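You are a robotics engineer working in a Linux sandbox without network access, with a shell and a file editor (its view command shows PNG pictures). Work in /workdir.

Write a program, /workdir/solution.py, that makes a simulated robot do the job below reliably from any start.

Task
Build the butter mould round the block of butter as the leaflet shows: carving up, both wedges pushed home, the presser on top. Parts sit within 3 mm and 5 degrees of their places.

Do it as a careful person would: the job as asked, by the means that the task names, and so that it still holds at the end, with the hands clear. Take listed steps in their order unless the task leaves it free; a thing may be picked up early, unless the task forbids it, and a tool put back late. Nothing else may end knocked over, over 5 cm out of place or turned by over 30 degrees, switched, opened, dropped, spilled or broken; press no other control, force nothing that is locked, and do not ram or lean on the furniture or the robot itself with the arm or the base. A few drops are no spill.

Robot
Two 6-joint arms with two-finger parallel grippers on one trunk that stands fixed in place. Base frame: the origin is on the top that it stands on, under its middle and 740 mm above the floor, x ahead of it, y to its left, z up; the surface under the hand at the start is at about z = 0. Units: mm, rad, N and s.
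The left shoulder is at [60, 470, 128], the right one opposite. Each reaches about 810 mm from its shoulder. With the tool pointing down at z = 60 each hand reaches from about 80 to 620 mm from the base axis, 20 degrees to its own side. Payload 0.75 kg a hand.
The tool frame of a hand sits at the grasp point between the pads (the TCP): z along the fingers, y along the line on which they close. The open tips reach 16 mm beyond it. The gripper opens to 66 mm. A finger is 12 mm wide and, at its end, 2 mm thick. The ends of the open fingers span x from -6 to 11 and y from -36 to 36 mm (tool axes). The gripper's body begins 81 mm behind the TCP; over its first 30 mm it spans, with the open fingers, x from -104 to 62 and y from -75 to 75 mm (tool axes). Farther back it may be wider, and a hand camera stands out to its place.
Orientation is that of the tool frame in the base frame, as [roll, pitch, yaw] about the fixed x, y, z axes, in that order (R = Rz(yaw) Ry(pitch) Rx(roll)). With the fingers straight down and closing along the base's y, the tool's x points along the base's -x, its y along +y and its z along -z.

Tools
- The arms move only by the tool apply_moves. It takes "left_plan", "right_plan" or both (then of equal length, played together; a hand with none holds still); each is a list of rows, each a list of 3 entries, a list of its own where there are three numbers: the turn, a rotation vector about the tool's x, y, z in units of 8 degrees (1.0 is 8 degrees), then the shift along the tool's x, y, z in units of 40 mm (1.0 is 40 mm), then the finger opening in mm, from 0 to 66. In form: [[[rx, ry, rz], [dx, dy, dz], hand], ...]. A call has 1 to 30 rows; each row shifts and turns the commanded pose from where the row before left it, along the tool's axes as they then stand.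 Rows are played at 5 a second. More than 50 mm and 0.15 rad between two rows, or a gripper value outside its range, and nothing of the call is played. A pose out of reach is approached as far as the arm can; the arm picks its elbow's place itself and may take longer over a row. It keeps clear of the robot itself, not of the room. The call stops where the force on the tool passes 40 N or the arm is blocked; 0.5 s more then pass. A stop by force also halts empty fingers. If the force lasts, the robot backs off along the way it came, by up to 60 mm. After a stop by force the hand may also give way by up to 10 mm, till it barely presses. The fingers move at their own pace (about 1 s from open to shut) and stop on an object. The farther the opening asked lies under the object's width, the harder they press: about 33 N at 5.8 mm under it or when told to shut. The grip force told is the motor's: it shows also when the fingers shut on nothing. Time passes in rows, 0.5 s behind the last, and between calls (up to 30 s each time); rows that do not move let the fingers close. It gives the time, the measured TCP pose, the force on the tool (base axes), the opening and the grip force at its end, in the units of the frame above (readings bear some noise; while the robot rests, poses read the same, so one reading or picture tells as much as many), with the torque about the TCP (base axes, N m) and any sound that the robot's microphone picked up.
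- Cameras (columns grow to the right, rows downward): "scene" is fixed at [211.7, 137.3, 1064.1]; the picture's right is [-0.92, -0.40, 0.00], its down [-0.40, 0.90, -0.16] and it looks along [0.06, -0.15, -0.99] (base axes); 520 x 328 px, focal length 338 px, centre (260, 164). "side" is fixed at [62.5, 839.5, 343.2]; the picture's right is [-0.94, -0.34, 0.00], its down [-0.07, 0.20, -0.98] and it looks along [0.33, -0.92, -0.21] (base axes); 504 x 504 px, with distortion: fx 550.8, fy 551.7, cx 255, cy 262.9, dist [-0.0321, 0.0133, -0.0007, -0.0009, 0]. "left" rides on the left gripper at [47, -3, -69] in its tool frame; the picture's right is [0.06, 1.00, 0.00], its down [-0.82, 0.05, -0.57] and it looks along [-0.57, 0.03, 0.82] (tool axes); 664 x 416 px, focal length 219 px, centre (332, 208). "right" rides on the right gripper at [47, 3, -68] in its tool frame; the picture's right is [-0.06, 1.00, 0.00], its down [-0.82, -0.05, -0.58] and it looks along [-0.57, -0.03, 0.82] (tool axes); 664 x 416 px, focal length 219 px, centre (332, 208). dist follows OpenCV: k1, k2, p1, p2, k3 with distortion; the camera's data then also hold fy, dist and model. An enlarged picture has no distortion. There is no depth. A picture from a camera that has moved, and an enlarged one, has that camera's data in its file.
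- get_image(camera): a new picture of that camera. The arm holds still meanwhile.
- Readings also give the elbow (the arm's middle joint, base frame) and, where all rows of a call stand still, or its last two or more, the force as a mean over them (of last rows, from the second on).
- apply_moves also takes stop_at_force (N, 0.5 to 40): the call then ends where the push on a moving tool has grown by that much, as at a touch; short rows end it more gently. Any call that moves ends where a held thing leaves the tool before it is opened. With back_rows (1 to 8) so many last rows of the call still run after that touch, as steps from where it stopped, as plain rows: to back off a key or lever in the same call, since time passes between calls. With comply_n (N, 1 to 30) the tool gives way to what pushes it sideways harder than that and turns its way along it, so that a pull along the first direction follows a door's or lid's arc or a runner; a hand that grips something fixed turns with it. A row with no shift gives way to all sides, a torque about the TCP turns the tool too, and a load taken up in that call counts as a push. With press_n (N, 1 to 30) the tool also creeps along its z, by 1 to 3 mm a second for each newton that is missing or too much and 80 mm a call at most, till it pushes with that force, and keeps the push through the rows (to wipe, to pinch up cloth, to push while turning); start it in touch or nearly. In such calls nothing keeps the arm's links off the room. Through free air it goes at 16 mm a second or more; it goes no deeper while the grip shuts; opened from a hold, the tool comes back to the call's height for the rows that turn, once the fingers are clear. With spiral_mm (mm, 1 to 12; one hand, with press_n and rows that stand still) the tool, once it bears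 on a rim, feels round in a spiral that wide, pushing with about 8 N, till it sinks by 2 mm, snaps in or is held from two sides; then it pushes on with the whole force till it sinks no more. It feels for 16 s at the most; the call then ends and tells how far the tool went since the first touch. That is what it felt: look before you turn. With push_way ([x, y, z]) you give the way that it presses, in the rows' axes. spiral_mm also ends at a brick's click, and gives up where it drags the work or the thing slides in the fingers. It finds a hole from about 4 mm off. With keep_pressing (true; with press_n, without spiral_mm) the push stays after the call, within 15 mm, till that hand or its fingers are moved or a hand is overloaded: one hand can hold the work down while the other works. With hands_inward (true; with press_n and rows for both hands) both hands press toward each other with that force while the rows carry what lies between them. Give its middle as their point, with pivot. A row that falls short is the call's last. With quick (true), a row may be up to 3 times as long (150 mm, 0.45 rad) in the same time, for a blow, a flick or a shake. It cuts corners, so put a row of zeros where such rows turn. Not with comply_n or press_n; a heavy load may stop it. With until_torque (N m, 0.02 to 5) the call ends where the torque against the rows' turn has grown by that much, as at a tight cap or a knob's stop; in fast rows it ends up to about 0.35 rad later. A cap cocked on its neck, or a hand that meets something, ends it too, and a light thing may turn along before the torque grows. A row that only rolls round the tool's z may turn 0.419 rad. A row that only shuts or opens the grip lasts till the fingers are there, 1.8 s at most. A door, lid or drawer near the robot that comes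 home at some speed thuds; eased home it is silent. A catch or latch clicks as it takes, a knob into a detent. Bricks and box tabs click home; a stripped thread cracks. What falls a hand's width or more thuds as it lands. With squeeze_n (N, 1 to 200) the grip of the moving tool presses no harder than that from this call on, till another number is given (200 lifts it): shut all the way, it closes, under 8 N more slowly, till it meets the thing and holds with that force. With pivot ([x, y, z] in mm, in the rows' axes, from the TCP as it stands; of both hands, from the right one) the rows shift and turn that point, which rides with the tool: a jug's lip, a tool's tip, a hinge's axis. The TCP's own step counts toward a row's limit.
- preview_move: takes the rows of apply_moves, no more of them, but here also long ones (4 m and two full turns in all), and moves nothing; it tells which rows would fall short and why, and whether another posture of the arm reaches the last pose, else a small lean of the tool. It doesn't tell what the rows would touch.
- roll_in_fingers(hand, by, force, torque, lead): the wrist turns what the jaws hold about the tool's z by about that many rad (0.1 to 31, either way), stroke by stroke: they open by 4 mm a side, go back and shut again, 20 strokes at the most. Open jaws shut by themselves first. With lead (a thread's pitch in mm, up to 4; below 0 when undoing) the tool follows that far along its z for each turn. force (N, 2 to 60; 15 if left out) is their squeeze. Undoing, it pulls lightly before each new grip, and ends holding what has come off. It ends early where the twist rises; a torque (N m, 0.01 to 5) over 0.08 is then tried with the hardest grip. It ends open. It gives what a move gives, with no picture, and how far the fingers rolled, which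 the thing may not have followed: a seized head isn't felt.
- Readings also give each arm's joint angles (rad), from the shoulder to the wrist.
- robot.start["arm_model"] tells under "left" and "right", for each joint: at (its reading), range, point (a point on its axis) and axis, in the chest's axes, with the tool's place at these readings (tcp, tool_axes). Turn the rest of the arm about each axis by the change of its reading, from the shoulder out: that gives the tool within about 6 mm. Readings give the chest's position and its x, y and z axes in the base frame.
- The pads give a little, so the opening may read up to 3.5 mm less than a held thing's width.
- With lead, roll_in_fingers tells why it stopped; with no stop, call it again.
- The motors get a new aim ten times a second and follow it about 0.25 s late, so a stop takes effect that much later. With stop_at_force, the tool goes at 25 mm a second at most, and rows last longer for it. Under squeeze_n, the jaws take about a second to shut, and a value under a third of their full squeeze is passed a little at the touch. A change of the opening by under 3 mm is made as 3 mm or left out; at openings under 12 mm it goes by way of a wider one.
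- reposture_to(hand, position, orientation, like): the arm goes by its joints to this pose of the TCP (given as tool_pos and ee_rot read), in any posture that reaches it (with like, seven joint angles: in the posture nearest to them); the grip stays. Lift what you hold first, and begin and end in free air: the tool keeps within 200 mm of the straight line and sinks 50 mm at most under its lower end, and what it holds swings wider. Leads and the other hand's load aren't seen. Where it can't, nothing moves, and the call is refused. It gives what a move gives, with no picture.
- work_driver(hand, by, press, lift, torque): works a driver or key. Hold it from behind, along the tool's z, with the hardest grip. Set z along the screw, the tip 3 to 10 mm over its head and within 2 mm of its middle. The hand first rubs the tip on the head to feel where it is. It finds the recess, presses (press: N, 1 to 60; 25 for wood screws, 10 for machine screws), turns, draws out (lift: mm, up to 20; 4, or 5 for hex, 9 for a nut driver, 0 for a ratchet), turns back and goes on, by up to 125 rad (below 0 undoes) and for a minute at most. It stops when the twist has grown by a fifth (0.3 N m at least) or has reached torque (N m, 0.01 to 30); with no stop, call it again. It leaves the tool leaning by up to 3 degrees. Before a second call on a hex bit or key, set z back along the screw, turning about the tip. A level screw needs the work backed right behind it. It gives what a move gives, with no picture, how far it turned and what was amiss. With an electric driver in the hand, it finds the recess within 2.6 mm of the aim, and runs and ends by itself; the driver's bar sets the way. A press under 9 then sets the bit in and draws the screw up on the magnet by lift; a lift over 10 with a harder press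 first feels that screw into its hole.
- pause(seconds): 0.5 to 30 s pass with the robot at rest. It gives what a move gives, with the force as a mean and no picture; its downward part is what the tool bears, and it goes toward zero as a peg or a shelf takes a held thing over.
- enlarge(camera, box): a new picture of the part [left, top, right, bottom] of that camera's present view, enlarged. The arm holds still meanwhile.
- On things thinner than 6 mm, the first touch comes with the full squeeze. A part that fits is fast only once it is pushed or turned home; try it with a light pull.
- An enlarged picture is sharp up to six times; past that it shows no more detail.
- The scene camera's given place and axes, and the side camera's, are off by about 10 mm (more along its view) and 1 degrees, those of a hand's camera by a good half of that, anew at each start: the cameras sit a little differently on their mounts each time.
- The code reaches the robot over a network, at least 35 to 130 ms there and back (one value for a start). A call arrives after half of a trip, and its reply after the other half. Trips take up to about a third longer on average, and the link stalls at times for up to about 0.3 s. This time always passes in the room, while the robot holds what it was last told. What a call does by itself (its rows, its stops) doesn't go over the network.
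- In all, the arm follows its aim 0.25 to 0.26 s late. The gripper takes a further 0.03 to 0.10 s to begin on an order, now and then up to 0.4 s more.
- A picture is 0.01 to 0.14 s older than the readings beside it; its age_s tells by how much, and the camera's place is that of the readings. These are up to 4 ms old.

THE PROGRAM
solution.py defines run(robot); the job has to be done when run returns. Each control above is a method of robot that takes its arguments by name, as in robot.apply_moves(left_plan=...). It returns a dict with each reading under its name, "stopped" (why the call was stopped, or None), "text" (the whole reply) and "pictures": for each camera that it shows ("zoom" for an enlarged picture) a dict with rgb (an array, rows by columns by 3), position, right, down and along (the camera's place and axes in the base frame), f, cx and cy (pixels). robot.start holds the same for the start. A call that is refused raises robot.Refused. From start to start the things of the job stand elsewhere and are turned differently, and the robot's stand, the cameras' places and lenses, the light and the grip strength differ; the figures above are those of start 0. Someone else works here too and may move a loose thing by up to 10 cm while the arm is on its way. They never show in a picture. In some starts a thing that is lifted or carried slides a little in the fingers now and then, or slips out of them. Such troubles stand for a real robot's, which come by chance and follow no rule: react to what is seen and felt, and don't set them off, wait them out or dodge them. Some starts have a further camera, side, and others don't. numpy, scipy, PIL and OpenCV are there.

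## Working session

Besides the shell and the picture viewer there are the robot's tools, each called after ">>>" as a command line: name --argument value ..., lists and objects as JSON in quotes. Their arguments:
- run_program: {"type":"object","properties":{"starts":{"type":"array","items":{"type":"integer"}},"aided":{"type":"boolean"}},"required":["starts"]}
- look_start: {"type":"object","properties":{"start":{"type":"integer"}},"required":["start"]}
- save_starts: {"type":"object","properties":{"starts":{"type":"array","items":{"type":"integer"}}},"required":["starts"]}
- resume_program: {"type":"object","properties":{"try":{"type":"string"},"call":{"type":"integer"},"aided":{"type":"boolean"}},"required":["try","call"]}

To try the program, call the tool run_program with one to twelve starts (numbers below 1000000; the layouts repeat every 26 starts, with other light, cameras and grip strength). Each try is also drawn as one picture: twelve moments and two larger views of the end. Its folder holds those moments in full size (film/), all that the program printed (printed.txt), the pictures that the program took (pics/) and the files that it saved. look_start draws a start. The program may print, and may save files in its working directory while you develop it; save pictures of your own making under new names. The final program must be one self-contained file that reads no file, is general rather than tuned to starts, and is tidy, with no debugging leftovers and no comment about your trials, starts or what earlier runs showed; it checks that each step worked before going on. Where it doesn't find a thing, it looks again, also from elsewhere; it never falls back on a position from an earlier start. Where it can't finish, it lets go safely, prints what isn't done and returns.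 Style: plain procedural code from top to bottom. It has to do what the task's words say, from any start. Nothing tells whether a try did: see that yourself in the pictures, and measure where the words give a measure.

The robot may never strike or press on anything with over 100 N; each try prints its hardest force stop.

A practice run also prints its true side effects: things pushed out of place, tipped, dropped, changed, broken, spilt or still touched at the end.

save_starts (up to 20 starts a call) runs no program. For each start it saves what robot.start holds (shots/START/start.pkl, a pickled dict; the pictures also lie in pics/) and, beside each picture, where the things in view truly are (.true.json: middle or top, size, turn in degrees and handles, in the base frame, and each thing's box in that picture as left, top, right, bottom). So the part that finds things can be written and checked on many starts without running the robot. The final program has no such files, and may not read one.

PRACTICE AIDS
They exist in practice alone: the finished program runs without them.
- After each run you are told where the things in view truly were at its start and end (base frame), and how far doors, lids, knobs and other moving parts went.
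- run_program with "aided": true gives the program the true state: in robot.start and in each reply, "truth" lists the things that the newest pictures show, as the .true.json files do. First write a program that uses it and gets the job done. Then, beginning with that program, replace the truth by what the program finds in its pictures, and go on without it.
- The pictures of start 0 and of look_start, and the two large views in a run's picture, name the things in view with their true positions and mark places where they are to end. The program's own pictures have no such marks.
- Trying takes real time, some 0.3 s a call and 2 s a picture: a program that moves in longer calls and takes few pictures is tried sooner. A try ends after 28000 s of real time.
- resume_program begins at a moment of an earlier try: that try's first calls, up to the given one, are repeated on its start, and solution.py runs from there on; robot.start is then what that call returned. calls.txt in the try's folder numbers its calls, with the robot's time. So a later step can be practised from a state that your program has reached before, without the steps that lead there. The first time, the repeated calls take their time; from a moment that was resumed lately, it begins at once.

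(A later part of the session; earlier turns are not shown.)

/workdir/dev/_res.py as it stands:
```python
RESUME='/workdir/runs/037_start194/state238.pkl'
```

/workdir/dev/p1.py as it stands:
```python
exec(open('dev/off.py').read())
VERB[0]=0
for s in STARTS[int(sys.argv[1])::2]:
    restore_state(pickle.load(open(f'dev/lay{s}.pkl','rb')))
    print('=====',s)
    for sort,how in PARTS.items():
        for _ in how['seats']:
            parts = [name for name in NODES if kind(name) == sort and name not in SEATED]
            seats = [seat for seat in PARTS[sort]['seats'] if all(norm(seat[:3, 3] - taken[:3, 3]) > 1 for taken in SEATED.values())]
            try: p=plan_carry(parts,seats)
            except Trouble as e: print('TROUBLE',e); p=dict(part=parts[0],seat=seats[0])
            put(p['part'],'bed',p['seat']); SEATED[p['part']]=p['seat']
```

```bash
cd /workdir && cat src/80_work*
```

```text
# ---------------------------------------------------------------- the work

def travel_to(hand, tool):
    q = reach(hand, tool)
    if q is None:
        raise Trouble(f'the {hand} hand cannot reach that far')
    travel(hand, q)


def settle(hand):
    drive(hand, [ARM[hand]['aim']] * 2)


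def let_go(hand, room=4):
    """Open the jaws a little and draw the hand back."""
    ARM[hand]['load'] = None
    set_fingers(hand, opening_for(ARM[hand]['grasp'], room), squeeze_n=200)
    settle(hand)
    push_to(hand, backed(world(hand), 30), 6)


def close_in(hand, part, grasp):
    """Bring the open jaws round a part, looking as they come."""
    points = thing_points(part, world(part))[None]
    under = [name for name in ('bed', 'long rack', 'short rack', 'wedge rack')
             if part in FALLEN and base_of(part) == part and distance_to(thing_boxes([name]), points)[0] < 20]
    for doubt, distance in ((25, 22), (4, 7), (4, 0)):
        if not look([hand], part, doubt, *under[:1]):
            raise Trouble(f'the {kind(part)} is not where it was')
        goal = backed(world(part) @ grasp['pose'], distance)
        go_to(hand, goal)
        if apart(world(hand), goal)[0] > 4.5:
            raise Trouble(f'the {hand} hand cannot get to the {kind(part)}')


def take_hold(hand, part, grasp):
    """Bring the hand to a part and shut the jaws on it. If that fails, the hand draws back."""
    arm, opening = ARM[hand], opening_for(grasp, grasp.get('room', 11))
    set_fingers(hand, opening)
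    travel_to(hand, backed(world(part) @ grasp['pose'], 55))
    arm['grasp'], outside = grasp, world(hand)
    try:
        close_in(hand, part, grasp)
        set_fingers(hand, 0, squeeze_n=PARTS[kind(part)]['squeeze'])
        settle(hand)
        if not holds(hand):
            raise Trouble(f'the {hand} hand did not get hold of the {kind(part)}')
    except Trouble:
        TRIED.append((hand, part, grasp['pose']))
        set_fingers(hand, opening, squeeze_n=200)
        push_to(hand, backed(world(hand), max((inv(outside) @ world(hand))[2, 3], 0)))
        if base_of(part) not in HANDS and (part in FALLEN or sum(part in each[:2] for each in TRIED) > 1):
            lose(part)
        raise
    miss = to_steps(inv(PAD) @ inv(world(hand)) @ world(part) @ grasp['pose'] @ PAD)
    hold_at(hand, part, world(hand) @ PAD @ from_steps(miss * (1, 0, 1, 0.5, 1, 0)) @ inv(grasp['pose'] @ PAD))
    arm.update(load=part, mishaps=0)


def pick_up(hand, part, grasp):
    park(OTHER[hand])
    NODES[part]['origin'] = world(part)
    take_hold(hand, part, grasp)
    push_to(hand, shift(z=grasp['lift']) @ aimed(hand), 5)
    if grasp['rough']:
        settle(hand)
        see_hang(hand)


def hand_over(taker, part, grasp, meeting):
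    giver = OTHER[taker]
    park(taker)
    travel_to(giver, meeting @ inv(in_hand(giver)))
    if ARM[giver]['grasp']['rough']:
        see_hang(giver)
    take_hold(taker, part, grasp)
    let_go(giver)
    park(giver)


def misfit(part, place):
    """How far the corners of a part's foot are from a place on the bed: sideways and upward, at most."""
    foot = foot_of(part)
    error = carry(inv(world('bed')) @ world(part), foot) - carry(place, foot)
    return norm(error[:, :2], axis=1).max(), abs(error[:, 2]).max()


def over_seat(seat, height):
    """The place so high over a seat. Above the boards it follows the way that they lean."""
    boards = [name for name in SEATED if kind(name) == 'side board']
    sway = np.zeros(3)
    if len(boards) == 2 and seat[2, 3] + height > 90:
        sway = np.mean([((NODES[name]['pose'] - NODES[name]['home']) @ (0, 0, 85, 1))[:3] for name in boards], 0)
    return shift(*sway[:2]) @ seat @ shift(z=height)


def tool_for(hand, place):
    return world('bed') @ place @ inv(in_hand(hand))


def watch(hands, part, doubt=0):
    if not look(hands, part, doubt, 'bed'):
        raise Trouble(f'the {kind(part)} and the mould do not look as expected')


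def line_up(hand, hands, part, seat, height):
    slack = PARTS[kind(part)]['slack']
    for _ in range(5):
        go_to(hand, tool_for(hand, over_seat(seat, height)), 6, 0.8 * slack)
        watch(hands, part)
        sideways, upward = misfit(part, over_seat(seat, height))
        if sideways < slack and upward < 2.5:
            return


def lower(hand, goal):
    """Let the load down to a goal in short stages, keeping it in line. Returns False where something holds it up."""
    for stage in between(aimed(hand), goal, 8, 1):
        for _ in range(3):
            stopped = push_to(hand, stage, 3)
            points, miss = miss_of(hand, stage)
            if stopped or miss[:, 2].mean() > 5:
                return False
            if norm(miss[:, :2], axis=1).max() < 1.6 or not allow_for(hand, points, miss * (1, 1, 0)):
                break
    return True


def wiggle(hand, part):
    """Feel round with a light push, so that a part that rests on a rim finds its way in."""
    centre = world(part)
    tool = inv(centre) @ shift(z=-4) @ world(hand)
    path = []
    for angle in np.linspace(0, 4 * np.pi, 20):
        radius = 3.5 * np.sin(angle / 4) ** 0.5
        path.append(reach(hand, centre @ shift(radius * np.cos(angle), radius * np.sin(angle))
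                          @ rot_z(0.006 * radius * np.sin(1.5 * angle)) @ tool))
    drive(hand, [q for q in path if q is not None])


def sits(part, seat, slack=2.5):
    """Whether a part is down on its seat. The mould guides all parts but the butter, which may be off by the slack."""
    rise = carry(inv(world('bed') @ seat) @ world(part), foot_of(part))[:, 2]
    return (misfit(part, seat)[0] < (slack if part == 'butter' else 5)
            and -5 < rise.min() and rise.max() < (3.3 if kind(part) == 'wedge' else 2.3))


def set_in(hand, part, seat):
    """Carry the part to the mould and lower it into its seat while the other hand watches."""
    helper, how = OTHER[hand], PARTS[kind(part)]
    travel_to(hand, tool_for(hand, over_seat(seat, how['hover'])))
    lookout = plan_lookout(hand, part, seat, in_hand(hand))
    hands = [hand]
    if lookout is not None:
        set_fingers(helper, 66)
        travel(helper, lookout)
        hands.append(helper)
    watch(hands, part, 25)
    for again in range(5):
        for upper, under in zip(how['entry'], [*how['entry'][1:], -how['press']]):
            if again and under > misfit(part, seat)[1] + 2:
                continue
            line_up(hand, hands, part, seat, upper)
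            if not lower(hand, tool_for(hand, over_seat(seat, under))):
                wiggle(hand, part)
                if not lower(hand, tool_for(hand, over_seat(seat, under))):
                    break
        watch(hands, part)
        if sits(part, seat, 1.2 + 0.25 * again):
            break
        push_to(hand, shift(z=3) @ world(hand), 3)
    else:
        raise Trouble(f'the {kind(part)} does not go into its place')
    if kind(part) == 'wedge':
        push_home(hand, hands, part)
    attach(part, 'bed')
    NODES[part]['home'] = seat
    let_go(hand)
    watch(hands, part)
    if not sits(part, seat):
        raise Trouble(f'the {kind(part)} does not sit right')
    SEATED[part] = seat


def push_home(hand, hands, wedge):
    """Push a wedge down firmly: the arm gives like a spring, with about a newton for each millimetre."""
    resting = aimed(hand)
    push_to(hand, shift(z=-16) @ resting, 2.5)
    settle(hand)
    push_to(hand, world(hand), 3)
    watch(hands, wedge)


def put_down(hand):
    """Set a hand's load down on a free spot of the table, as upright as it will go, so that it topples that way."""
    part, grasp, boxes = ARM[hand]['load'], ARM[hand]['grasp'], surroundings(hand)
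    axes = world(part)[:3, :3]
    up = axes[:, 2] * (np.sign(axes[2, 2]) if part == 'butter' else 1)
    righting, best = Rotation.align_vectors([(0, 0, 1)], [up])[0].as_rotvec(), (-1.5, None)
    for share in (0,) if by_pin(hand) else (1, 0.8, 0.6, 0):
        tilt = from_steps(np.r_[0, 0, 0, share * righting]) @ frame(axes)
        lowest = thing_points(part, tilt)[:, 2].min()
        for x, y, turn in itertools.product(range(140, 540, 50), range(-400, 401, 50), np.radians(range(0, 360, 45))):
            pose = shift(x, y, -lowest) @ rot_z(turn) @ tilt
            cost = -min(distance_to(boxes, thing_points(part, pose)[None])[0], 70) / 10
            if cost < best[0]:
                tool, opening = pose @ inv(in_hand(hand)), opening_for(grasp, 11)
                if carry(tool, jaw_points(opening))[:, 2].min() > 1:
                    cost += strain(hand, [tool, backed(tool, 30), shift(z=50) @ tool], opening, boxes)
                    best = min(best, (cost, tool), key=lambda pair: pair[0])
        if best[1] is not None:
            travel_to(hand, shift(z=50) @ best[1])
            break
    lower(hand, shift(z=-3 - corners_of([part])[:, 2].min()) @ world(hand))
    attach(part, None)
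    FALLEN.add(part)
    let_go(hand, 11)
    if share < 1:
        lose(part)


def take_aside(part):
    """Take a part from where it is and set it down on a free spot."""
    if base_of(part) not in HANDS:
        choices = [(hand, grasp) for hand in HANDS if not ARM[hand]['load'] for grasp in takings(hand, part)]
        if not choices:
            lose(part)
            raise Trouble(f'neither hand can take the {kind(part)}')
        hand, grasp = min(choices, key=lambda choice: choice[1]['cost'])
        pick_up(hand, part, grasp)
    put_down(base_of(part))


def clear_mould():
    """Take the side boards off the mould again, so that the butter can be set anew."""
    for board in sorted(('side board 1', 'side board 2'), key=lambda name: -middle_of(name)[2]):
        if base_of(board) in HANDS or base_of(board) != 'long rack' and apart(world(board), world('bed'))[0] < 110:
            SEATED.pop(board, None)
            take_aside(board)


def bring(sort):
    """Bring one more part of this kind to its seat, or at least into a better position for that."""
    if sort == 'butter':
        clear_mould()
    parts = [name for name in NODES if kind(name) == sort and name not in SEATED]
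    first = [name for name in parts if base_of(name) in HANDS + ('bed',)] or FALLEN.intersection(parts) or parts
    stuck = any(arm['load'] and arm['mishaps'] > 2 for arm in ARM.values())
    plan = not stuck and plan_carry(first, free_seats(sort))
    if not plan:
        take_aside(min(first))
        return
    hand, part = plan['hand'], plan['part']
    if base_of(part) not in HANDS:
        grasp = plan.get('giving', plan['grasp'])
        pick_up(OTHER[hand] if 'giving' in plan else hand, part, grasp)
        if grasp['rough']:
            return
    if 'giving' in plan:
        hand_over(hand, part, plan['grasp'], plan['meeting'])
    if plan['seat'] is not None:
        set_in(hand, part, plan['seat'])


def butter_has_shifted():
    """Have the free hands look whether the butter still sits where it was set."""
    hands = []
    for hand in HANDS:
        postures = [] if ARM[hand]['load'] else list(lookouts(hand, middle_of('butter'), surroundings(hand)))
        if postures:
            travel(hand, min(postures, key=lambda q: norm(q - PARKED)))
            hands.append(hand)
    return (hands and look(hands, 'bed', 25)
            and not (look(hands, 'butter', 0) and misfit('butter', SEATED['butter'])[0] < 3))


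def recover(sort):
    """After trouble: draw the hands back, and look at the table again."""
    for hand in HANDS:
        part = ARM[hand]['load']
        if part:
            place = inv(world('bed')) @ world(part)
            top = PARTS[kind(part)]['hover'] + PARTS[kind(part)]['seats'][0][2, 3]
            if norm(place[:2, 3]) < 130 and place[2, 3] < top:
                push_to(hand, shift(z=top - place[2, 3]) @ aimed(hand), 5)
            if ARM[hand]['grasp']['rough']:
                see_hang(hand)
            ARM[hand]['mishaps'] += 1
        elif ARM[hand]['opening'] == 0:
            set_fingers(hand, opening_for(ARM[hand]['grasp'], 7), squeeze_n=200)
            push_to(hand, shift(z=40) @ aimed(hand))
    if 'slab' not in NODES:
        put('slab', None, NOWHERE)
    survey(['bed'] + [base_of(name) for name in NODES if kind(name) == sort])
    if sort == 'side board' and butter_has_shifted():
        del SEATED['butter']


def steps_left():
    return [sort for sort in PARTS if free_seats(sort)]


def works(action, *arguments):
    """Do something and tell whether it worked."""
    try:
        action(*arguments)
    except (Trouble, ValueError, LINK['robot'].Refused) as trouble:
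        print('Trouble:', trouble)
        return False
    return True


def build(fine):
    """Go through the leaflet's steps; a step that goes wrong is looked at and begun again."""
    rounds = []
    while steps_left() and rounds.count(steps_left()[0]) < 14:
        rounds.append(steps_left()[0])
        fine = (fine and not LOST or works(recover, steps_left()[0])) and works(bring, steps_left()[0])


def run(robot):
    wake(robot)
    for name, contents in STOCK.items():
        put(name, None, NOWHERE)
        for part, pose in contents.items():
            put(part, name, pose)
    build(works(survey, [name for name in STOCK if name != 'leaflet'], True))
    for hand in HANDS:
        if ARM[hand]['load']:
            works(put_down, hand)
        works(park, hand)
    print('Not done: ' + ', '.join(steps_left()) if steps_left() else 'Done: the mould is built.')
```

```bash
cd /workdir && cat src/60_survey*; cat /tmp/sub.py 2>/dev/null; cat dev/dbg.py; cat res.sh; ls /tmp/*.py
```

```text
# ---------------------------------------------------------------- finding the things on the table

CELL = 4
SPOTS = np.stack(np.meshgrid(np.arange(-40, 860, CELL), np.arange(-780, 780, CELL), [TABLE_TOP],
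                             indexing='ij'), -1)[:, :, 0]
# How far the tints of a stuff may stray in light and shade.
STRAY = np.array([0.33, 0.085, 0.035])
PARKED = np.array([-0.1, -0.6, 1.8, 0, 2.0, 0])
OVERVIEWS = [np.array([swing, *bends, 0, 2.05, 0]) for swing, *bends in (
    (0.7, -0.25, 1.35), (0.3, -0.6, 1.8), (0.3, 0.15, 0.95),
    (1.1, -0.25, 1.35), (-0.4, -0.25, 1.35), (0.8, 0.15, 0.95))]
STOCK = {
    'leaflet': {}, 'bed': {},
    'long rack': {'side board 1': shift(y=-26, z=8), 'side board 2': shift(y=26, z=8)},
    'short rack': {'end board 1': shift(y=-26, z=8), 'end board 2': shift(y=26, z=8)},
    'wedge rack': {'wedge 1': shift(x=-31, z=8), 'wedge 2': shift(x=31, z=8)},
    'butter': {}, 'plate': {}, 'presser': {}, 'tie bar 1': {}, 'tie bar 2': {},
}


def panorama(camera, count):
    """A camera's whole view, made of count x count enlarged pictures."""
    whole = take(camera)
    size = np.array(whole['rgb'].shape[1::-1])
    view = dict(whole, f=whole['f'] * count, centre=whole['centre'] * count,
                rgb=cv2.resize(whole['rgb'], None, fx=count, fy=count))
    for corner in np.array(list(itertools.product(range(count), repeat=2))):
        box = np.r_[np.floor(size * corner / count), np.ceil(size * (corner + 1) / count)].astype(int).tolist()
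        tile = view_of(camera, LINK['robot'].enlarge(camera=camera, box=box)['pictures']['zoom'])
        scale = view['f'] / tile['f']
        warp = np.c_[scale * np.eye(2), view['centre'] - 0.5 - scale * (tile['centre'] - 0.5)]
        cv2.warpAffine(tile['rgb'], warp, view['rgb'].shape[1::-1], view['rgb'], borderMode=cv2.BORDER_TRANSPARENT)
    return view


def tints_at(view, points):
    pixels = (project(view, points)[0] - 0.5).astype(np.float32)
    return np.log(cv2.remap(cv2.GaussianBlur(view['rgb'], (0, 0), 1), pixels, None, cv2.INTER_LINEAR) + 6) @ TINTS.T


def stuff_map(view):
    """For each spot and each stuff: from -1 (not that) to 1 (that), 0 where nothing can be told."""
    pixels, depth = project(view, SPOTS)
    seen, tints = inside(view, pixels) & (depth > 50), tints_at(view, SPOTS)
    table = np.median(tints[seen & (tints[..., 1] < np.percentile(tints[seen, 1], 30))], 0)
    usual = (LOG_COLOUR - LOG_COLOUR[0]) @ TINTS.T + table
    likeness = dict(zip(STUFFS, np.exp(-0.25 * np.sum(((tints - usual[:, None, None]) / STRAY) ** 2, -1))))
    bare = cv2.erode((seen & (likeness['table'] > 0.5)).astype(np.uint8), np.ones((7, 7)))
    if bare.any():
        seen &= cv2.dilate(cv2.fillConvexPoly(bare, cv2.convexHull(cv2.findNonZero(bare)), 1), np.ones((9, 9))) > 0
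    likeness['walnut'] = likeness['hole'] = likeness['walnut'] + likeness['hole']
    likeness['table'] += likeness['white'] / 2
    likeness['pin'] = 0 * bare
    share = np.stack([likeness[stuff] for stuff in STUFFS], -1)
    share /= np.maximum(share.max(-1, keepdims=True), 0.1)
    return (2 * share - 1) * (seen * (1 - share[..., STUFFS.index('black')]))[..., None]


def footprint(view, name):
    """The spots that a thing covers as this camera sees it, with their stuffs, and the spots just round them."""
    names, eye = things(name), world(view['camera'])[:3, 3]
    corners = corners_of(names)
    shadow = eye + (corners - eye) * np.minimum(eye[2] / np.maximum(eye[2] - corners[:, 2:], 1), 4)
    cells = (shadow - SPOTS[0, 0])[:, :2] / CELL
    low, high = (cells.min(0) - 4).astype(int), (cells.max(0) + 5).astype(int)
    cells = np.mgrid[low[0]:high[0], low[1]:high[1]].reshape(2, -1).T
    stuff = cast(view, project(view, SPOTS[0, 0] + CELL * np.c_[cells, 0 * cells[:, 0]])[0], names)[2]
    away = cv2.distanceTransform((stuff == 0).reshape(high - low).astype(np.uint8), cv2.DIST_L2, 3).ravel()
    return cells[stuff > 0], stuff[stuff > 0], cells[(away > 1.2) & (away < 3.5)]


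def map_values(odds, cells, stuff):
    return odds[np.clip(cells[..., 0], 0, odds.shape[0] - 1), np.clip(cells[..., 1], 0, odds.shape[1] - 1), stuff]


def slide(view, odds, name, pose, extent):
    """Shift a thing from this pose to where its colours match best. Returns the match and the new pose."""
    move_node(name, pose)
    cells, stuff, round_it = footprint(view, name)
    if not len(cells):
        return -1, pose
    step = 1 + len(cells) // 300
    shifts = np.mgrid[-extent:extent + 1, -extent:extent + 1].reshape(2, -1, 1).transpose(1, 2, 0)
    match = (map_values(odds, cells[::step] + shifts, stuff[::step]).mean(1)
             + map_values(odds, round_it[::1 + len(round_it) // 200] + shifts, 0).mean(1)) / 2
    return match.max(), shift(*CELL * shifts[match.argmax(), 0]) @ pose


def likely_poses(view, odds, name, former):
    """The poses on the table at which a thing's colours match, best first, each with its match."""
    solids, box = [solid for each in things(name) for solid in NODES[each]['solids']], BOXES[kind(name)][0]
    size = np.sqrt((box[1] - box[0]) * (box[3] - box[2])) / CELL
    heat = odds[..., list({STUFFS.index(solid['stuff']) for solid in solids})].max(-1)
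    heat = cv2.GaussianBlur(np.maximum(heat, 0), (0, 0), size / 3)
    peaks = np.argwhere((heat == cv2.dilate(heat, np.ones((int(size), int(size))))) & (heat > 0.2))
    eye, height = world(view['camera'])[:3, 3], max(box[5] for box in BOXES[kind(name)]) / 2
    turns = heading(former) + np.radians(range(-30, 31, 15) if name == 'leaflet' else range(-90, 90, 15))
    found = []
    for peak in sorted(peaks.tolist(), key=lambda cell: -heat[tuple(cell)])[:7]:
        spot = SPOTS[tuple(peak)] + (eye - SPOTS[tuple(peak)]) * height / eye[2]
        poses, extent = [shift(*spot[:2]) @ rot_z(turn) for turn in turns], int(size / 2) + 2
        for turn in (0.13, 0.06, 0.03, 0.015, 0):
            match, pose = max((slide(view, odds, name, pose, extent) for pose in poses), key=lambda pair: pair[0])
            poses, extent = [pose @ rot_z(sign * turn) for sign in (-1, 0, 1)], 4
        found.append((match, pose))
    return sorted(found, key=lambda pair: -pair[0])


def is_carved(view, name):
    """Whether both ends of a plate's top are patterned, beyond what a peg's hole would make."""
    spots = np.stack(np.meshgrid(np.arange(22, 46), np.arange(-16, 17), [15]), -1)[:, :, 0]
    ends = [tints_at(view, carry(world(name), spots * (sign, 1, 1)))[..., 0] for sign in (-1, 1)]
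    return all(np.percentile(abs(end - np.median(end)), 70) > 0.1 for end in ends)


def see_carving(views):
    """Turn the plate's model over if the pictures show the carving on its other face."""
    top, votes = world('plate'), 0
    under = top @ shift(z=15) @ rot_x(np.pi)
    for view in views:
        eye = carry(inv(top), world(view['camera'])[:3, 3])
        move_node('plate', top if eye[2] > 0 else under)
        votes += eye[2] / norm(eye) * view['marks']['good'].sum() ** 2 * (1 if is_carved(view, 'plate') else -1)
    move_node('plate', top if votes > 0 else under)


def see_grooves(view, board):
    """Turn a side board's model round if the notches of its grooves show on its other face."""
    spots = np.array([[[x + step, y, 85] for x in (-65, 65) for step in (-2, 0, 2)] for y in (-3.5, 3.5)])
    notched, plain = tints_at(view, carry(world(board), spots))[..., 0].mean(1)
    if notched > plain:
        NODES[board].update({key: NODES[board][key] @ HALF_TURN for key in ('pose', 'home')})


def is_there(view, name):
    """Whether a picture shows a thing at or very near the place where it is thought to be."""
    former = world(name)
    share = fit([(view, things(name))], {name: leeway(name, 4)})['all']
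    move_node(name, former)
    return share > 0.6


def search(view, wanted):
    """Look for these things in a picture of the table. Returns the ones that it does not show well."""
    odds = stuff_map(view)
    former = {name: world(name) for name in wanted}
    for name in wanted:
        move_node(name, NOWHERE)
    missing = []
    for name in wanted:
        unexplained = cast(view, project(view, SPOTS.reshape(-1, 3))[0])[2].reshape(SPOTS.shape[:2]) == 0
        best = (0.7 if name == 'leaflet' else 1.15, NOWHERE)
        for match, pose in likely_poses(view, odds * unexplained[..., None], name, former[name])[:3]:
            move_node(name, pose)
            if match + 0.9 < best[0] or name in ('plate', 'presser') and is_carved(view, name) != (name == 'plate'):
                continue
            share = fit([(view, things(name))], {name: leeway(name, 6)}, (8, 6, 4, 2.5, 1.5))['all']
            if match + share > best[0]:
                best = (match + share, world(name))
        move_node(name, best[1])
        if best[1] is NOWHERE:
            missing.append(name)
        for board in things(name):
            if kind(board) == 'side board' and name == 'long rack' and name not in missing:
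                see_grooves(view, board)
    for name in missing:
        move_node(name, former[name])
    return missing


def facets(name):
    """Points over the boxes of a thing, each with its face's normal times the area that it stands for."""
    rows, spacing = [], np.ptp(thing_points(name, np.eye(4)), axis=0).max() / 9
    for box, axis, side in itertools.product(BOXES[kind(name)], range(3), (0, 1)):
        low, size = np.array(box[::2]), np.ptp(np.reshape(box, (3, 2)), axis=1)
        shares = [[side] if k == axis else (np.arange(count) + 0.5) / count
                  for k, count in enumerate(np.ceil(size / spacing).astype(int))]
        points = low + size * np.stack(np.meshgrid(*shares), -1).reshape(-1, 3)
        area = np.eye(3)[axis] * (2 * side - 1) * size.prod() / size[axis] / len(points)
        rows.append(np.c_[points, np.tile(area, (len(points), 1))])
    return np.hsplit(np.concatenate(rows), 2)


def evidence(view, part):
    """For each spot: how much better a part's colour suits it than what is known there, and how high that is."""
    odds, eye = stuff_map(view), world(view['camera'])[:3, 3]
    pixels = project(view, SPOTS.reshape(-1, 3))[0]
    depth, _, stuff = cast(view, pixels, things())
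    stuff = stuff.reshape(*odds.shape[:2], 1)
    gain = odds[..., STUFFS.index(NODES[part]['solids'][0]['stuff'])] - np.take_along_axis(odds, stuff, -1)[..., 0]
    gain[stuff[..., 0] == STUFFS.index('paper')] = 0
    if part == 'plate':
        gain = cv2.morphologyEx(gain, cv2.MORPH_CLOSE, np.ones((7, 7)))
    return eye, np.dstack([gain, (eye[2] + depth * rays(view, pixels)[:, 2]).reshape(gain.shape)]).astype(np.float32)


def colour_match(part, maps, turns, places):
    """How well a part, with its middle at each of these places, accounts for colours that the known things do not."""
    points, areas = facets(part)
    axes = turns.as_matrix().reshape(-1, 3, 3).transpose(0, 2, 1)
    spots, faces, total = (points - own_middle(part)) @ axes + places[:, None], areas @ axes, 0
    for eye, known in maps:
        shadow = eye + (spots - eye) * eye[2] / np.maximum(eye[2] - spots[..., 2:], 50)
        cells = ((shadow - SPOTS[0, 0])[..., 1::-1] / CELL).astype(np.float32)
        gain, height = cv2.split(cv2.remap(known, cells, None, cv2.INTER_LINEAR))
        way = (eye - places) / norm(eye - places, axis=1, keepdims=True)
        total += np.sum(gain * (spots[..., 2] > height - 4) * np.maximum(faces @ way[..., None], 0)[..., 0], 1)
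    return total / norm(areas, axis=1).sum() / len(maps)


def fallen_poses(part, maps):
    """The few poses, any way up, in which a part's colour matches best: random ones, bettered in small steps."""
    corners = carry(inv(world(part)), corners_of([part])) - own_middle(part)

    def rate(turns, places):
        lowest = (corners @ turns.as_matrix().transpose(0, 2, 1))[..., 2].min(1) + places[:, 2]
        places[:, 2] -= np.minimum(lowest, 0)
        return colour_match(part, maps, turns, places) - 0.0006 * places[:, 2]

    heat = sum(np.maximum(cv2.blur(known[..., 0], (5, 5)), 0) for _, known in maps).ravel() ** 3 + 1e-9
    heat = heat * np.exp(-(norm(SPOTS - LOST[part][:3, 3], axis=2).ravel() / 300) ** 2)
    count = 6000
    places = SPOTS.reshape(-1, 3)[RANDOM.choice(len(heat), count, p=heat / heat.sum())]
    places = places + RANDOM.normal(0, 15, (count, 3))
    turns = Rotation.from_euler('xyz', np.c_[RANDOM.integers(4, size=(count, 2)) * np.pi / 2,
                                             RANDOM.uniform(0, 2 * np.pi, count)])
    best = np.argsort(-rate(turns, places))[:150]
    for size in np.geomspace(1, 0.08, 24):
        turns, places = turns[np.repeat(best, 16)], places[np.repeat(best, 16)]
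        steps = RANDOM.normal(0, size, (len(places), 6)) * (RANDOM.random((len(places), 6)) < 0.5)
        steps[::16] = 0
        turns, places = Rotation.from_rotvec(0.45 * steps[:, 3:]) * turns, places + 18 * steps[:, :3]
        rating = rate(turns, places)
        best = rating.reshape(-1, 16).argmax(1) + np.arange(0, len(places), 16)
    poses, outlines = [], []
    for k in best[np.argsort(-rating[best])]:
        outline = turns[k].apply(corners[:8]) + places[k]
        if all(norm(outline[:, None] - other, axis=2).min(1).max() > 12 for other in outlines):
            poses.append(frame(turns[k].as_matrix(), places[k]) @ shift(*-own_middle(part)))
            outlines.append(outline)
    return poses[:6]


def turned_over(part, pose):
    """A pose and the others in which the part takes up about the same room."""
    middle, size = shift(*own_middle(part)), np.ptp(np.reshape(BOXES[kind(part)][0], (3, 2)), axis=1)
    return [pose @ middle @ frame(turn) @ inv(middle) for turn in Rotation.create_group('O').as_matrix()
            if abs(abs(turn @ size) - size).max() < 11]


def locate(part, views):
    """Look for a part that may lie any way up, and put it at the likeliest pose. Returns how well that fits."""
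    FALLEN.add(part)
    guesses = [world(part), NODES[part]['origin']] + [world('bed') @ seat for seat in free_seats(kind(part))]
    move_node(part, NOWHERE)
    sights, maps = [(view, [part]) for view in views], [evidence(view, part) for view in views]

    def try_pose(pose, spreads):
        move_node(part, pose)
        share = fit(sights, {part: leeway(part, 8)}, spreads)[part]
        share += 0.02 * world(part)[2, 2] - 0.03 * max(-3 - corners_of([part])[:, 2].min(), 0)
        turn = Rotation.from_matrix(world(part)[None, :3, :3])
        share += 2 * min(colour_match(part, maps, turn, middle_of(part)[None])[0], 0)
        return dict(share=share, found=sum(view['marks']['good'].sum() for view in views), pose=world(part))

    best = max((try_pose(pose, (8, 6, 4, 2.5, 1.5)) for pose in fallen_poses(part, maps) + guesses),
               key=lambda each: each['share'])
    best = max((try_pose(pose, (4, 2.5, 1.5)) for pose in turned_over(part, best['pose'])),
               key=lambda each: each['share'] + 0.08 * np.log(each['found'] + 1))
    move_node(part, best['pose'])
    move_node(part, shift(z=max(-corners_of([part])[:, 2].min(), 0)) @ world(part))
    if part == 'plate':
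        see_carving(views)
    return best['share']


def in_sight():
    """The things whose places are known."""
    return [name for name in things() if world(name)[2, 3] > -500 and name not in LOST]


def get_bearings(hand, view):
    """Fit a hand's pose to a wide picture of the table. Returns whether that worked."""
    former = world(hand)
    for doubt in (70, 15):
        lock_on(hand, view, in_sight(), doubt)
    if fit([(view, in_sight())], {hand: (20, 20, 20, 0.1, 0.1, 0.1)}, (12, 8, 6, 4, 2.5))['all'] > 0.4:
        return True
    move_node(hand, former)
    return False


def close_views(part):
    """Pictures of a part from nearby, from sides as different as the free hands can get to."""
    target, ways, views = middle_of(part), [np.array([0, 0, 1])], []
    boxes = thing_boxes(in_sight())

    def way_to(hand, q):
        way = true_pose(hand, q)[:3, 3] - target
        return way / norm(way)

    def worth(option):
        way = way_to(*option)
        hidden = distance_to(boxes, target + np.outer(range(30, 250, 10), way)[None])[0] < 0
        return norm(way - ways, axis=1).min() - hidden + RANDOM.normal(0, 0.05)

    for _ in range(3):
        options = [(hand, q) for hand in HANDS if not ARM[hand]['load']
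                   for q in lookouts(hand, target, surroundings(hand))]
        if options:
            hand, q = max(options, key=worth)
            ways.append(way_to(hand, q))
            travel(hand, q)
            view = panorama(hand, 2)
            if get_bearings(hand, view):
                views.append(dict(view, camera=f'viewpoint {len(views)}'))
                put(views[-1]['camera'], None, world(view['camera']))
            park(hand)
    return views


def align_cameras(scene, views):
    """Make the scene camera and the hands agree on where the things are."""
    free = {name: leeway(name, 30) for name in in_sight() if NODES[name]['parent'] is None}
    free |= {hand: hand_doubt(hand)[1] for hand in views} | {'scene camera': (10, 10, 20, 0.017, 0.017, 0.017)}
    expected = {hand: world(hand) for hand in views} | {'scene camera': NODES['scene camera']['home']}
    seen = {hand: view for hand, view in views.items() if get_bearings(hand, view)}
    fit([(view, in_sight()) for view in (scene, *seen.values())], free, (6, 4, 2.5, 1.5), expected)
    for hand in views:
        learn(hand, hand in seen)


def park(hand):
    if abs(ARM[hand]['q'] - PARKED).max() > 0.1:
        travel(hand, PARKED)


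def survey(needed, first=False):
    """Bring the picture of the table up to date, looking from more places till the needed things are found."""
    for hand in HANDS:
        park(hand)
    scene = panorama('scene', 3)
    loose = [name for name in things() if NODES[name]['parent'] is None and name not in LOST]
    wanted = [name for name in loose if first or not is_there(scene, name)]
    for part in FALLEN.intersection(wanted):
        lose(part)
    wanted = search(scene, [name for name in wanted if name not in LOST])
    for number, posture in enumerate(OVERVIEWS):
        if not first and not LOST and not set(wanted) & set(needed):
            break
        views = {}
        for hand in HANDS:
            if not ARM[hand]['load']:
                set_fingers(hand, 66)
                travel(hand, posture)
                views[hand] = panorama(hand, 2)
        align_cameras(scene, views)
        for view in views.values():
            wanted = search(view, wanted)
        for part in [name for name in wanted if name in needed and kind(name) in PARTS and number > 2]:
            wanted.remove(part)
            lose(part)
        guessed = [part for part in LOST if locate(part, [scene, *views.values()]) > 0.4]
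        for part in list(LOST):
            if part in guessed and locate(part, [scene, *close_views(part)]) > 0.55:
                del LOST[part]
            else:
                move_node(part, NOWHERE)
        first = False
    missing = [kind(name) for name in needed if name not in in_sight() and base_of(name) not in HANDS]
    if missing:
        raise Trouble('cannot find the ' + ', the '.join(missing))
def sub(p,a,b):
    p='/workdir/src/'+p if '/' not in p else p
    s=open(p).read(); assert s.count(a)==1,(p,a,s.count(a)); open(p,'w').write(s.replace(a,b))
def cut(p,a,b,new):
    p='/workdir/src/'+p if '/' not in p else p
    s=open(p).read(); i=s.index(a); j=s.index(b,i) if b else len(s); open(p,'w').write(s[:i]+new+s[j:])


# ---- development only
import pickle as _pickle, time as _time
np.set_printoptions(precision=1, suppress=True, linewidth=200)
_TRAIL=[]; _TRUTH=[None]; _N=[0]; VERB=[1]; _CALL=[0]; _REC=[]; _PICS=[]; _LAST=[None]; _LASTP=[None]; DK=[1]
import builtins as _b
_say=_b.print; _LOG=[None]
def print(*a,**k):
    if _LOG[0]:
        _say(*a,file=_LOG[0],flush=True)
        if str(a[0]).strip().startswith(('Trouble','TROUBLE','GAVE','STOP','SOUND','Not done','Done')): _say('c%d'%_CALL[0],' '.join(map(str,a))[:130])
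    else: _say(*a,**k)
def dump(sights, tag, k=1.5):
    ims=[]
    for view,names in sights:
        m=view.get('marks') or edge_marks(view,names)
        im=cv2.resize(np.clip(view['rgb'][...,::-1]*1.2,0,255).astype(np.uint8),None,fx=k,fy=k,interpolation=cv2.INTER_CUBIC)
        if len(m['node']):
            for i,p in enumerate(project(view,marks_in_world(m))[0]):
                good='good' not in m or m['good'][i]
                cv2.circle(im,(int((p[0]*k-0.5)*16),int((p[1]*k-0.5)*16)),18,(0,255,0) if good else (0,0,255),-1,cv2.LINE_AA,4)
        ims.append(im)
    H=max(i.shape[0] for i in ims)
    cv2.imwrite(f'd{_N[0]:03d}{tag}.jpg',np.hstack([np.pad(i,((0,H-i.shape[0]),(0,0),(0,0))) for i in ims]))
def fmt(T):
    s=to_steps(T); return '[%.1f %.1f %.1f|%.1f %.1f %.1f]'%(*s[:3],*np.degrees(s[3:]))
TRUE={'butter mould bed':'bed','carved wheat plate':'plate','block of cold butter':'butter','grooved side board':'side board','end board':'end board','wedge':'wedge','tie bar':'tie bar','presser':'presser','wedge block':'wedge rack','short drying block':'short rack','long drying block':'long rack'}
def from_truth(truth):
    cnt={}
    for t in truth:
        k=TRUE.get(t['name'])
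        if not k: continue
        cnt[k]=cnt.get(k,0)+1
        name=k+' %d'%cnt[k] if k in('side board','end board','wedge','tie bar') else k
        put(name,None,shift(t['centre'][0],t['centre'][1],t['foot_top_z'][0])@rot_z(np.radians(t['yaw']+90*(k in('end board','tie bar')))))
def rack_truth():
    for n in list(NODES):
        r={'side board':'long rack','end board':'short rack','wedge':'wedge rack'}.get(kind(n))
        if r and r in NODES: attach(n,r); NODES[n]['home']=NODES[n]['pose']
def snapshot():
    return dict(WHOLE={h:dict(v,rgb=v['rgb'].shape,marks=None) for h,v in WHOLE.items()},nodes={n:{k:v for k,v in d.items() if k!='solids'} for n,d in NODES.items()},ARM={h:dict(ARM[h]) for h in HANDS},SEATED=dict(SEATED),LOST=dict(LOST),FALLEN=set(FALLEN),call=_CALL[0])
def restore_state(s):
    WHOLE.update({h:dict(v,rgb=np.zeros(v['rgb'],np.float32)) for h,v in s.get('WHOLE',{}).items()})
    LOST.clear(); FALLEN.clear(); FALLEN.update(s.get('FALLEN',())); NODES.clear(); SEATED.clear(); SEATED.update(s['SEATED'])
    for h in HANDS: ARM[h].update(errors=np.zeros(9),spread=np.diag([0.015, 0.02, 0.02, 0.04, 0.04, 0.04, 5, 5, 1]) ** 2); ARM[h].update(s['ARM'][h])
    for h in HANDS:
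        if 'width' in ARM[h] and 'grasp' not in ARM[h]: ARM[h]['grasp']=dict(width=ARM[h]['width'],rough=False)
    for n,d in s['nodes'].items():
        put(n,None,None,GRIPPER if n in HANDS else FINGER if n.endswith('finger 1') else mirrored(FINGER,1,-1)[len(FINGER):] if n.endswith('finger 2') else None); NODES[n].update(d)
    if isinstance(s.get('LOST'),dict): LOST.update(s['LOST'])
    else:
        for p in s.get('LOST',[]): o=s['ORIGIN'][p]; NODES[p]['origin']=world(o['parent'])@o['pose']; lose(p)
class _Robot:
    def __init__(s,r): s.r=r; s.start=r.start; s.Refused=r.Refused
    def __getattr__(s,n):
        def call(**k):
            rep=getattr(s.r,n)(**k); _CALL[0]+=1
            if n in('enlarge','get_image'):
                p=rep['pictures']['zoom' if n=='enlarge' else k['camera']]; _PICS.append({a:b for a,b in p.items() if a!='rgb'})
            for key in rep:
                if 'sound' in key or 'hear' in key: print('  SOUND',_CALL[0],rep[key])
            if n=='apply_moves':
                _TRAIL.append((_CALL[0],rep['t'],{h:(rep[h+'_tool_pos'],rep[h+'_finger_gap']) for h in HANDS}))
                for key in rep:
                    if 'out of reach' in key: print('  SHORT',_CALL[0],key[:5],str(rep[key])[-110:])
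            if 'truth' in rep and n in('enlarge','get_image'): _TRUTH[0]=(_CALL[0],rep['truth'])
            if rep.get('stopped'): print('  STOP',_CALL[0],rep['stopped'],'|',rep['text'][:200].replace('\n',' '))
            return rep
        return call
_fit=fit; _FITS=[]
def fit(sights,free,*a,**k):
    r=_fit(sights,free,*a,**k)
    if len(free)==1 and 'camera' not in str(free) and list(free)[0] not in HANDS: return r
    _FITS.append((r,[v['share'] for v,_ in sights])); _LAST[0]=sights; _LASTP[0]={n:d['pose'] for n,d in NODES.items()}; return r
_look=look
def true_pose_of(snap,h): return snap['nodes'][h]['pose']
def look(hands,name,doubt,also=None):
    snap=snapshot(); n=len(_PICS); _FITS.clear(); r=_look(hands,name,doubt,also)
    if VERB[0]:
        _REC.append(dict(n=_N[0],state=snap,args=(hands,name,doubt,also),pics=_PICS[n:],after=snapshot()))
        print('  look%03d c%d'%(_N[0],_CALL[0]),'' if r else 'FAILED',' / '.join('%.2f v'%f[name]+','.join('%.2f'%x for x in v) for f,v in _FITS),*[h[0]+fmt(inv(true_pose_of(snap,h))@world(h)) for h in hands if doubt>5],*['g'+fmt(inv(PAD)@NODES[h+' grip']['pose']) for h in HANDS if ARM[h]['load'] and doubt>5],'go',*_log); _log.clear()
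        now={n:d['pose'] for n,d in NODES.items()}; set_poses(_LASTP[0]); dump(_LAST[0],'',DK[0]); set_poses(now); _N[0]+=1
    return r
_misfit=misfit
def misfit(part,seat):
    r=_misfit(part,seat); print('      misfit %.1f %.1f'%r,fmt(inv(seat)@inv(world('bed'))@world(part))); return r
_push_to=push_to; _log=[]
def push_to(hand,goal,*a,**k):
    r=_push_to(hand,goal,*a,**k); m=miss_of(hand,goal)[1]; _log.append('%.1f%+.0f'%(norm(m[:,:2],axis=1).max(),m[:,2].mean())); return r
_wiggle=wiggle
def wiggle(hand,part):
    print('    WIGGLE',ARM[hand]['force']); _wiggle(hand,part)
_find_route=find_route
def find_route(hand,goal):
    t=_time.time(); r=_find_route(hand,goal)
    if r is None or _time.time()-t>3:
        print('  ROUTE',hand,r and len(r),'%.1fs'%(_time.time()-t)); _pickle.dump((snapshot(),hand,goal),open('route%03d.pkl'%_CALL[0],'wb'))
    return r
_plan_carry=plan_carry
def gfmt(g):
    T=g['pose']@PAD; return 'at%s z%s x%s'%(T[:3,3].round(),T[:3,2].round(2),T[:3,0].round(1))
def plan_carry(parts,seats):
    if VERB[0]: _pickle.dump(snapshot(),open('state%03d.pkl'%_CALL[0],'wb'))
    t=_time.time(); p=_plan_carry(parts,seats)
    if not p:
        if parts: print('PLAN c%d'%_CALL[0],'none for',parts,'%.0fs'%(_time.time()-t))
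        return p
    print('PLAN c%d'%_CALL[0],p['part'],p['hand'],'%.1f'%p['cost'],gfmt(p['grasp']),*(('FROM',gfmt(p['giving']),fmt(p['meeting'])) if 'giving' in p else ()),'%.0fs'%(_time.time()-t)); return p
_search=search
def search(view,wanted):
    r=_search(view,wanted)
    if wanted and VERB[0]: print('SEARCH',view['camera'],len(wanted),'missing',r,*[(n,fmt(world(n))) for n in wanted if len(wanted)<5 and n not in r])
    return r
_recover=recover
def recover(sort):
    _pickle.dump(snapshot(),open('state%03d.pkl'%_CALL[0],'wb'))
    for p in LOST: print('LOSTAT',p,fmt(LOST[p]),'from',fmt(NODES[p]['origin']))
    _recover(sort)
_locate=locate
def locate(part,views):
    snap=snapshot(); t=_time.time(); r=_locate(part,views); truth=None
    T=world(part); c=corners_of([part]); 
    if _LOG[0]:
        truth=[t for t in LINK['robot'].get_image(camera='scene').get('truth',[]) if TRUE.get(t['name'])==kind(part)] or [t for t in (_TRUTH[0] or (0,[]))[1] if TRUE.get(t['name'])==kind(part)]
        _pickle.dump((snap,part,[dict(v,rgb=v['rgb'].astype(np.uint8),marks=None) for v in views],truth),open('locate%03d.pkl'%_CALL[0],'wb'))
    print('LOCATE c%d'%_CALL[0],part,'%.2f'%r,len(views),carry(T,np.array([0,0,max(b[5] for b in BOXES[kind(part)])/2])),'yaw %.0f tilt %.0f z %.0f..%.0f'%(np.degrees(heading(T)),np.degrees(np.arccos(T[2,2])),c[:,2].min(),c[:,2].max()),'%.0fs'%(_time.time()-t),*['TRUTH %s %s %s %s'%(t['centre'],t['yaw'],t['tilt'],t['foot_top_z']) for t in truth or []])
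    return r
_run=run
def run(robot):
    t=_time.time(); _LOG[0]=open('log.txt','w')
    try: _run(_Robot(robot))
    except Trouble as e: print('GAVE UP',e)
    finally:
        _pickle.dump(_REC,open('looks.pkl','wb')); _say('real %.0f s, cpu %.0f s'%(_time.time()-t,_time.process_time()),'seated',len(SEATED),'looks',_N[0])
#!/bin/bash
# usage: res.sh RUN CALL [extras]  -> solution.py that goes on from that run's saved state
cd /workdir; echo "RESUME='/workdir/runs/$1/state$(printf %03d $2).pkl'" > dev/_res.py; shift; shift; ./build.sh dev/dbg.py dev/_res.py dev/res.py "$@"
/tmp/e1.py
/tmp/e2.py
/tmp/e3.py
/tmp/e4.py
/tmp/e5.py
/tmp/e6.py
/tmp/loc.py
/tmp/p1.py
/tmp/p2.py
/tmp/p3.py
/tmp/pv.py
/tmp/pv2.py
/tmp/sub.py
/tmp/t.py
/tmp/t2.py
/tmp/t3.py
/tmp/t4.py
/tmp/v1.py
```

```bash
cd /workdir && cat /tmp/p1.py /tmp/p3.py; cat mkall.sh; ls runs | tail -5; ls runs/037* | head -30; ls shots | tr '\n' ' '
```

```text
exec(open('/workdir/dev/off.py').read())
VERB[0]=0
for a in sys.argv[1:]:
    run,c=a.split(':')
    restore_state(pickle.load(open(f'/workdir/runs/{run}/state{int(c):03d}.pkl','rb')))
    sort=steps_left()[0]
    parts = [name for name in NODES if kind(name) == sort and name not in SEATED]
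    first = [name for name in parts if base_of(name) in HANDS + ('bed',)] or FALLEN.intersection(parts) or parts
    print(a,first,[(h,len(takings(h,p))) for h in HANDS for p in first])
    p=plan_carry(first,free_seats(sort)); print('   seat',p and p['seat'] is not None)
exec(open('/workdir/dev/off.py').read())
VERB[0]=0
run,c=sys.argv[1].split(':')
restore_state(pickle.load(open(f'/workdir/runs/{run}/state{int(c):03d}.pkl','rb')))
sort=steps_left()[0]; part=[name for name in NODES if kind(name) == sort and name not in SEATED][0]
print(part,{h:(np.degrees(ARM[h]['errors'][:6]),ARM[h]['errors'][6:]) for h in HANDS})
for seat in free_seats(sort):
  print('seat',fmt(world('bed')@seat))
  for hand in HANDS:
    boxes=surroundings(hand,[part],False); hover=PARTS[sort]['hover']; rows=[]
    for g in grasps(hand,part):
        for way in ways_round(part,seat):
            tool=world('bed')@way@g['pose']; tools=[tool, backed(tool, 30), shift(z=hover / 2) @ tool, shift(z=hover) @ tool]
            path=[reach(hand,t) for t in tools]
            if any(q is None for q in path): continue
            op=opening_for(g,4)
            rj=clearance(hand, path, jaw_points(op), boxes, False).min()+2; rb=clearance(hand, path, BODY_POINTS, boxes).min()-8
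            st=min(q[2] for q in path); lim=min(np.minimum(JOINT_HIGH - q, q - JOINT_LOW).min() for q in path)
            rows.append((strain(hand,tools,op,boxes)+g['cost'],-st,gfmt(g),'jaw %.1f body %.1f q2 %.2f lim %.2f ptp %.2f'%(rj,rb,st,lim,np.ptp(path,axis=0).max())))
    rows.sort(key=lambda r:r[:2]); print(hand,len(rows),sum(r[0]<99 for r in rows))
    for r in rows[:6]: print('   %.1f'%r[0],*r[2:])
#!/bin/bash
cd /workdir; cat src/*.py dev/dbg.py > dev/_all.py
037_start191
037_start192
037_start194
038_start194
039_start5
runs/037_start182:
calls.txt
d000.jpg
d001.jpg
d002.jpg
d003.jpg
d004.jpg
d005.jpg
d006.jpg
d007.jpg
d008.jpg
d009.jpg
d010.jpg
d011.jpg
d012.jpg
d013.jpg
d014.jpg
d015.jpg
d016.jpg
d017.jpg
d018.jpg
d019.jpg
d020.jpg
d021.jpg
d022.jpg
d023.jpg
d024.jpg
d025.jpg
d026.jpg
d027.jpg
0 1 10 11 12 2 3 4 5 6 7 8 9 
```

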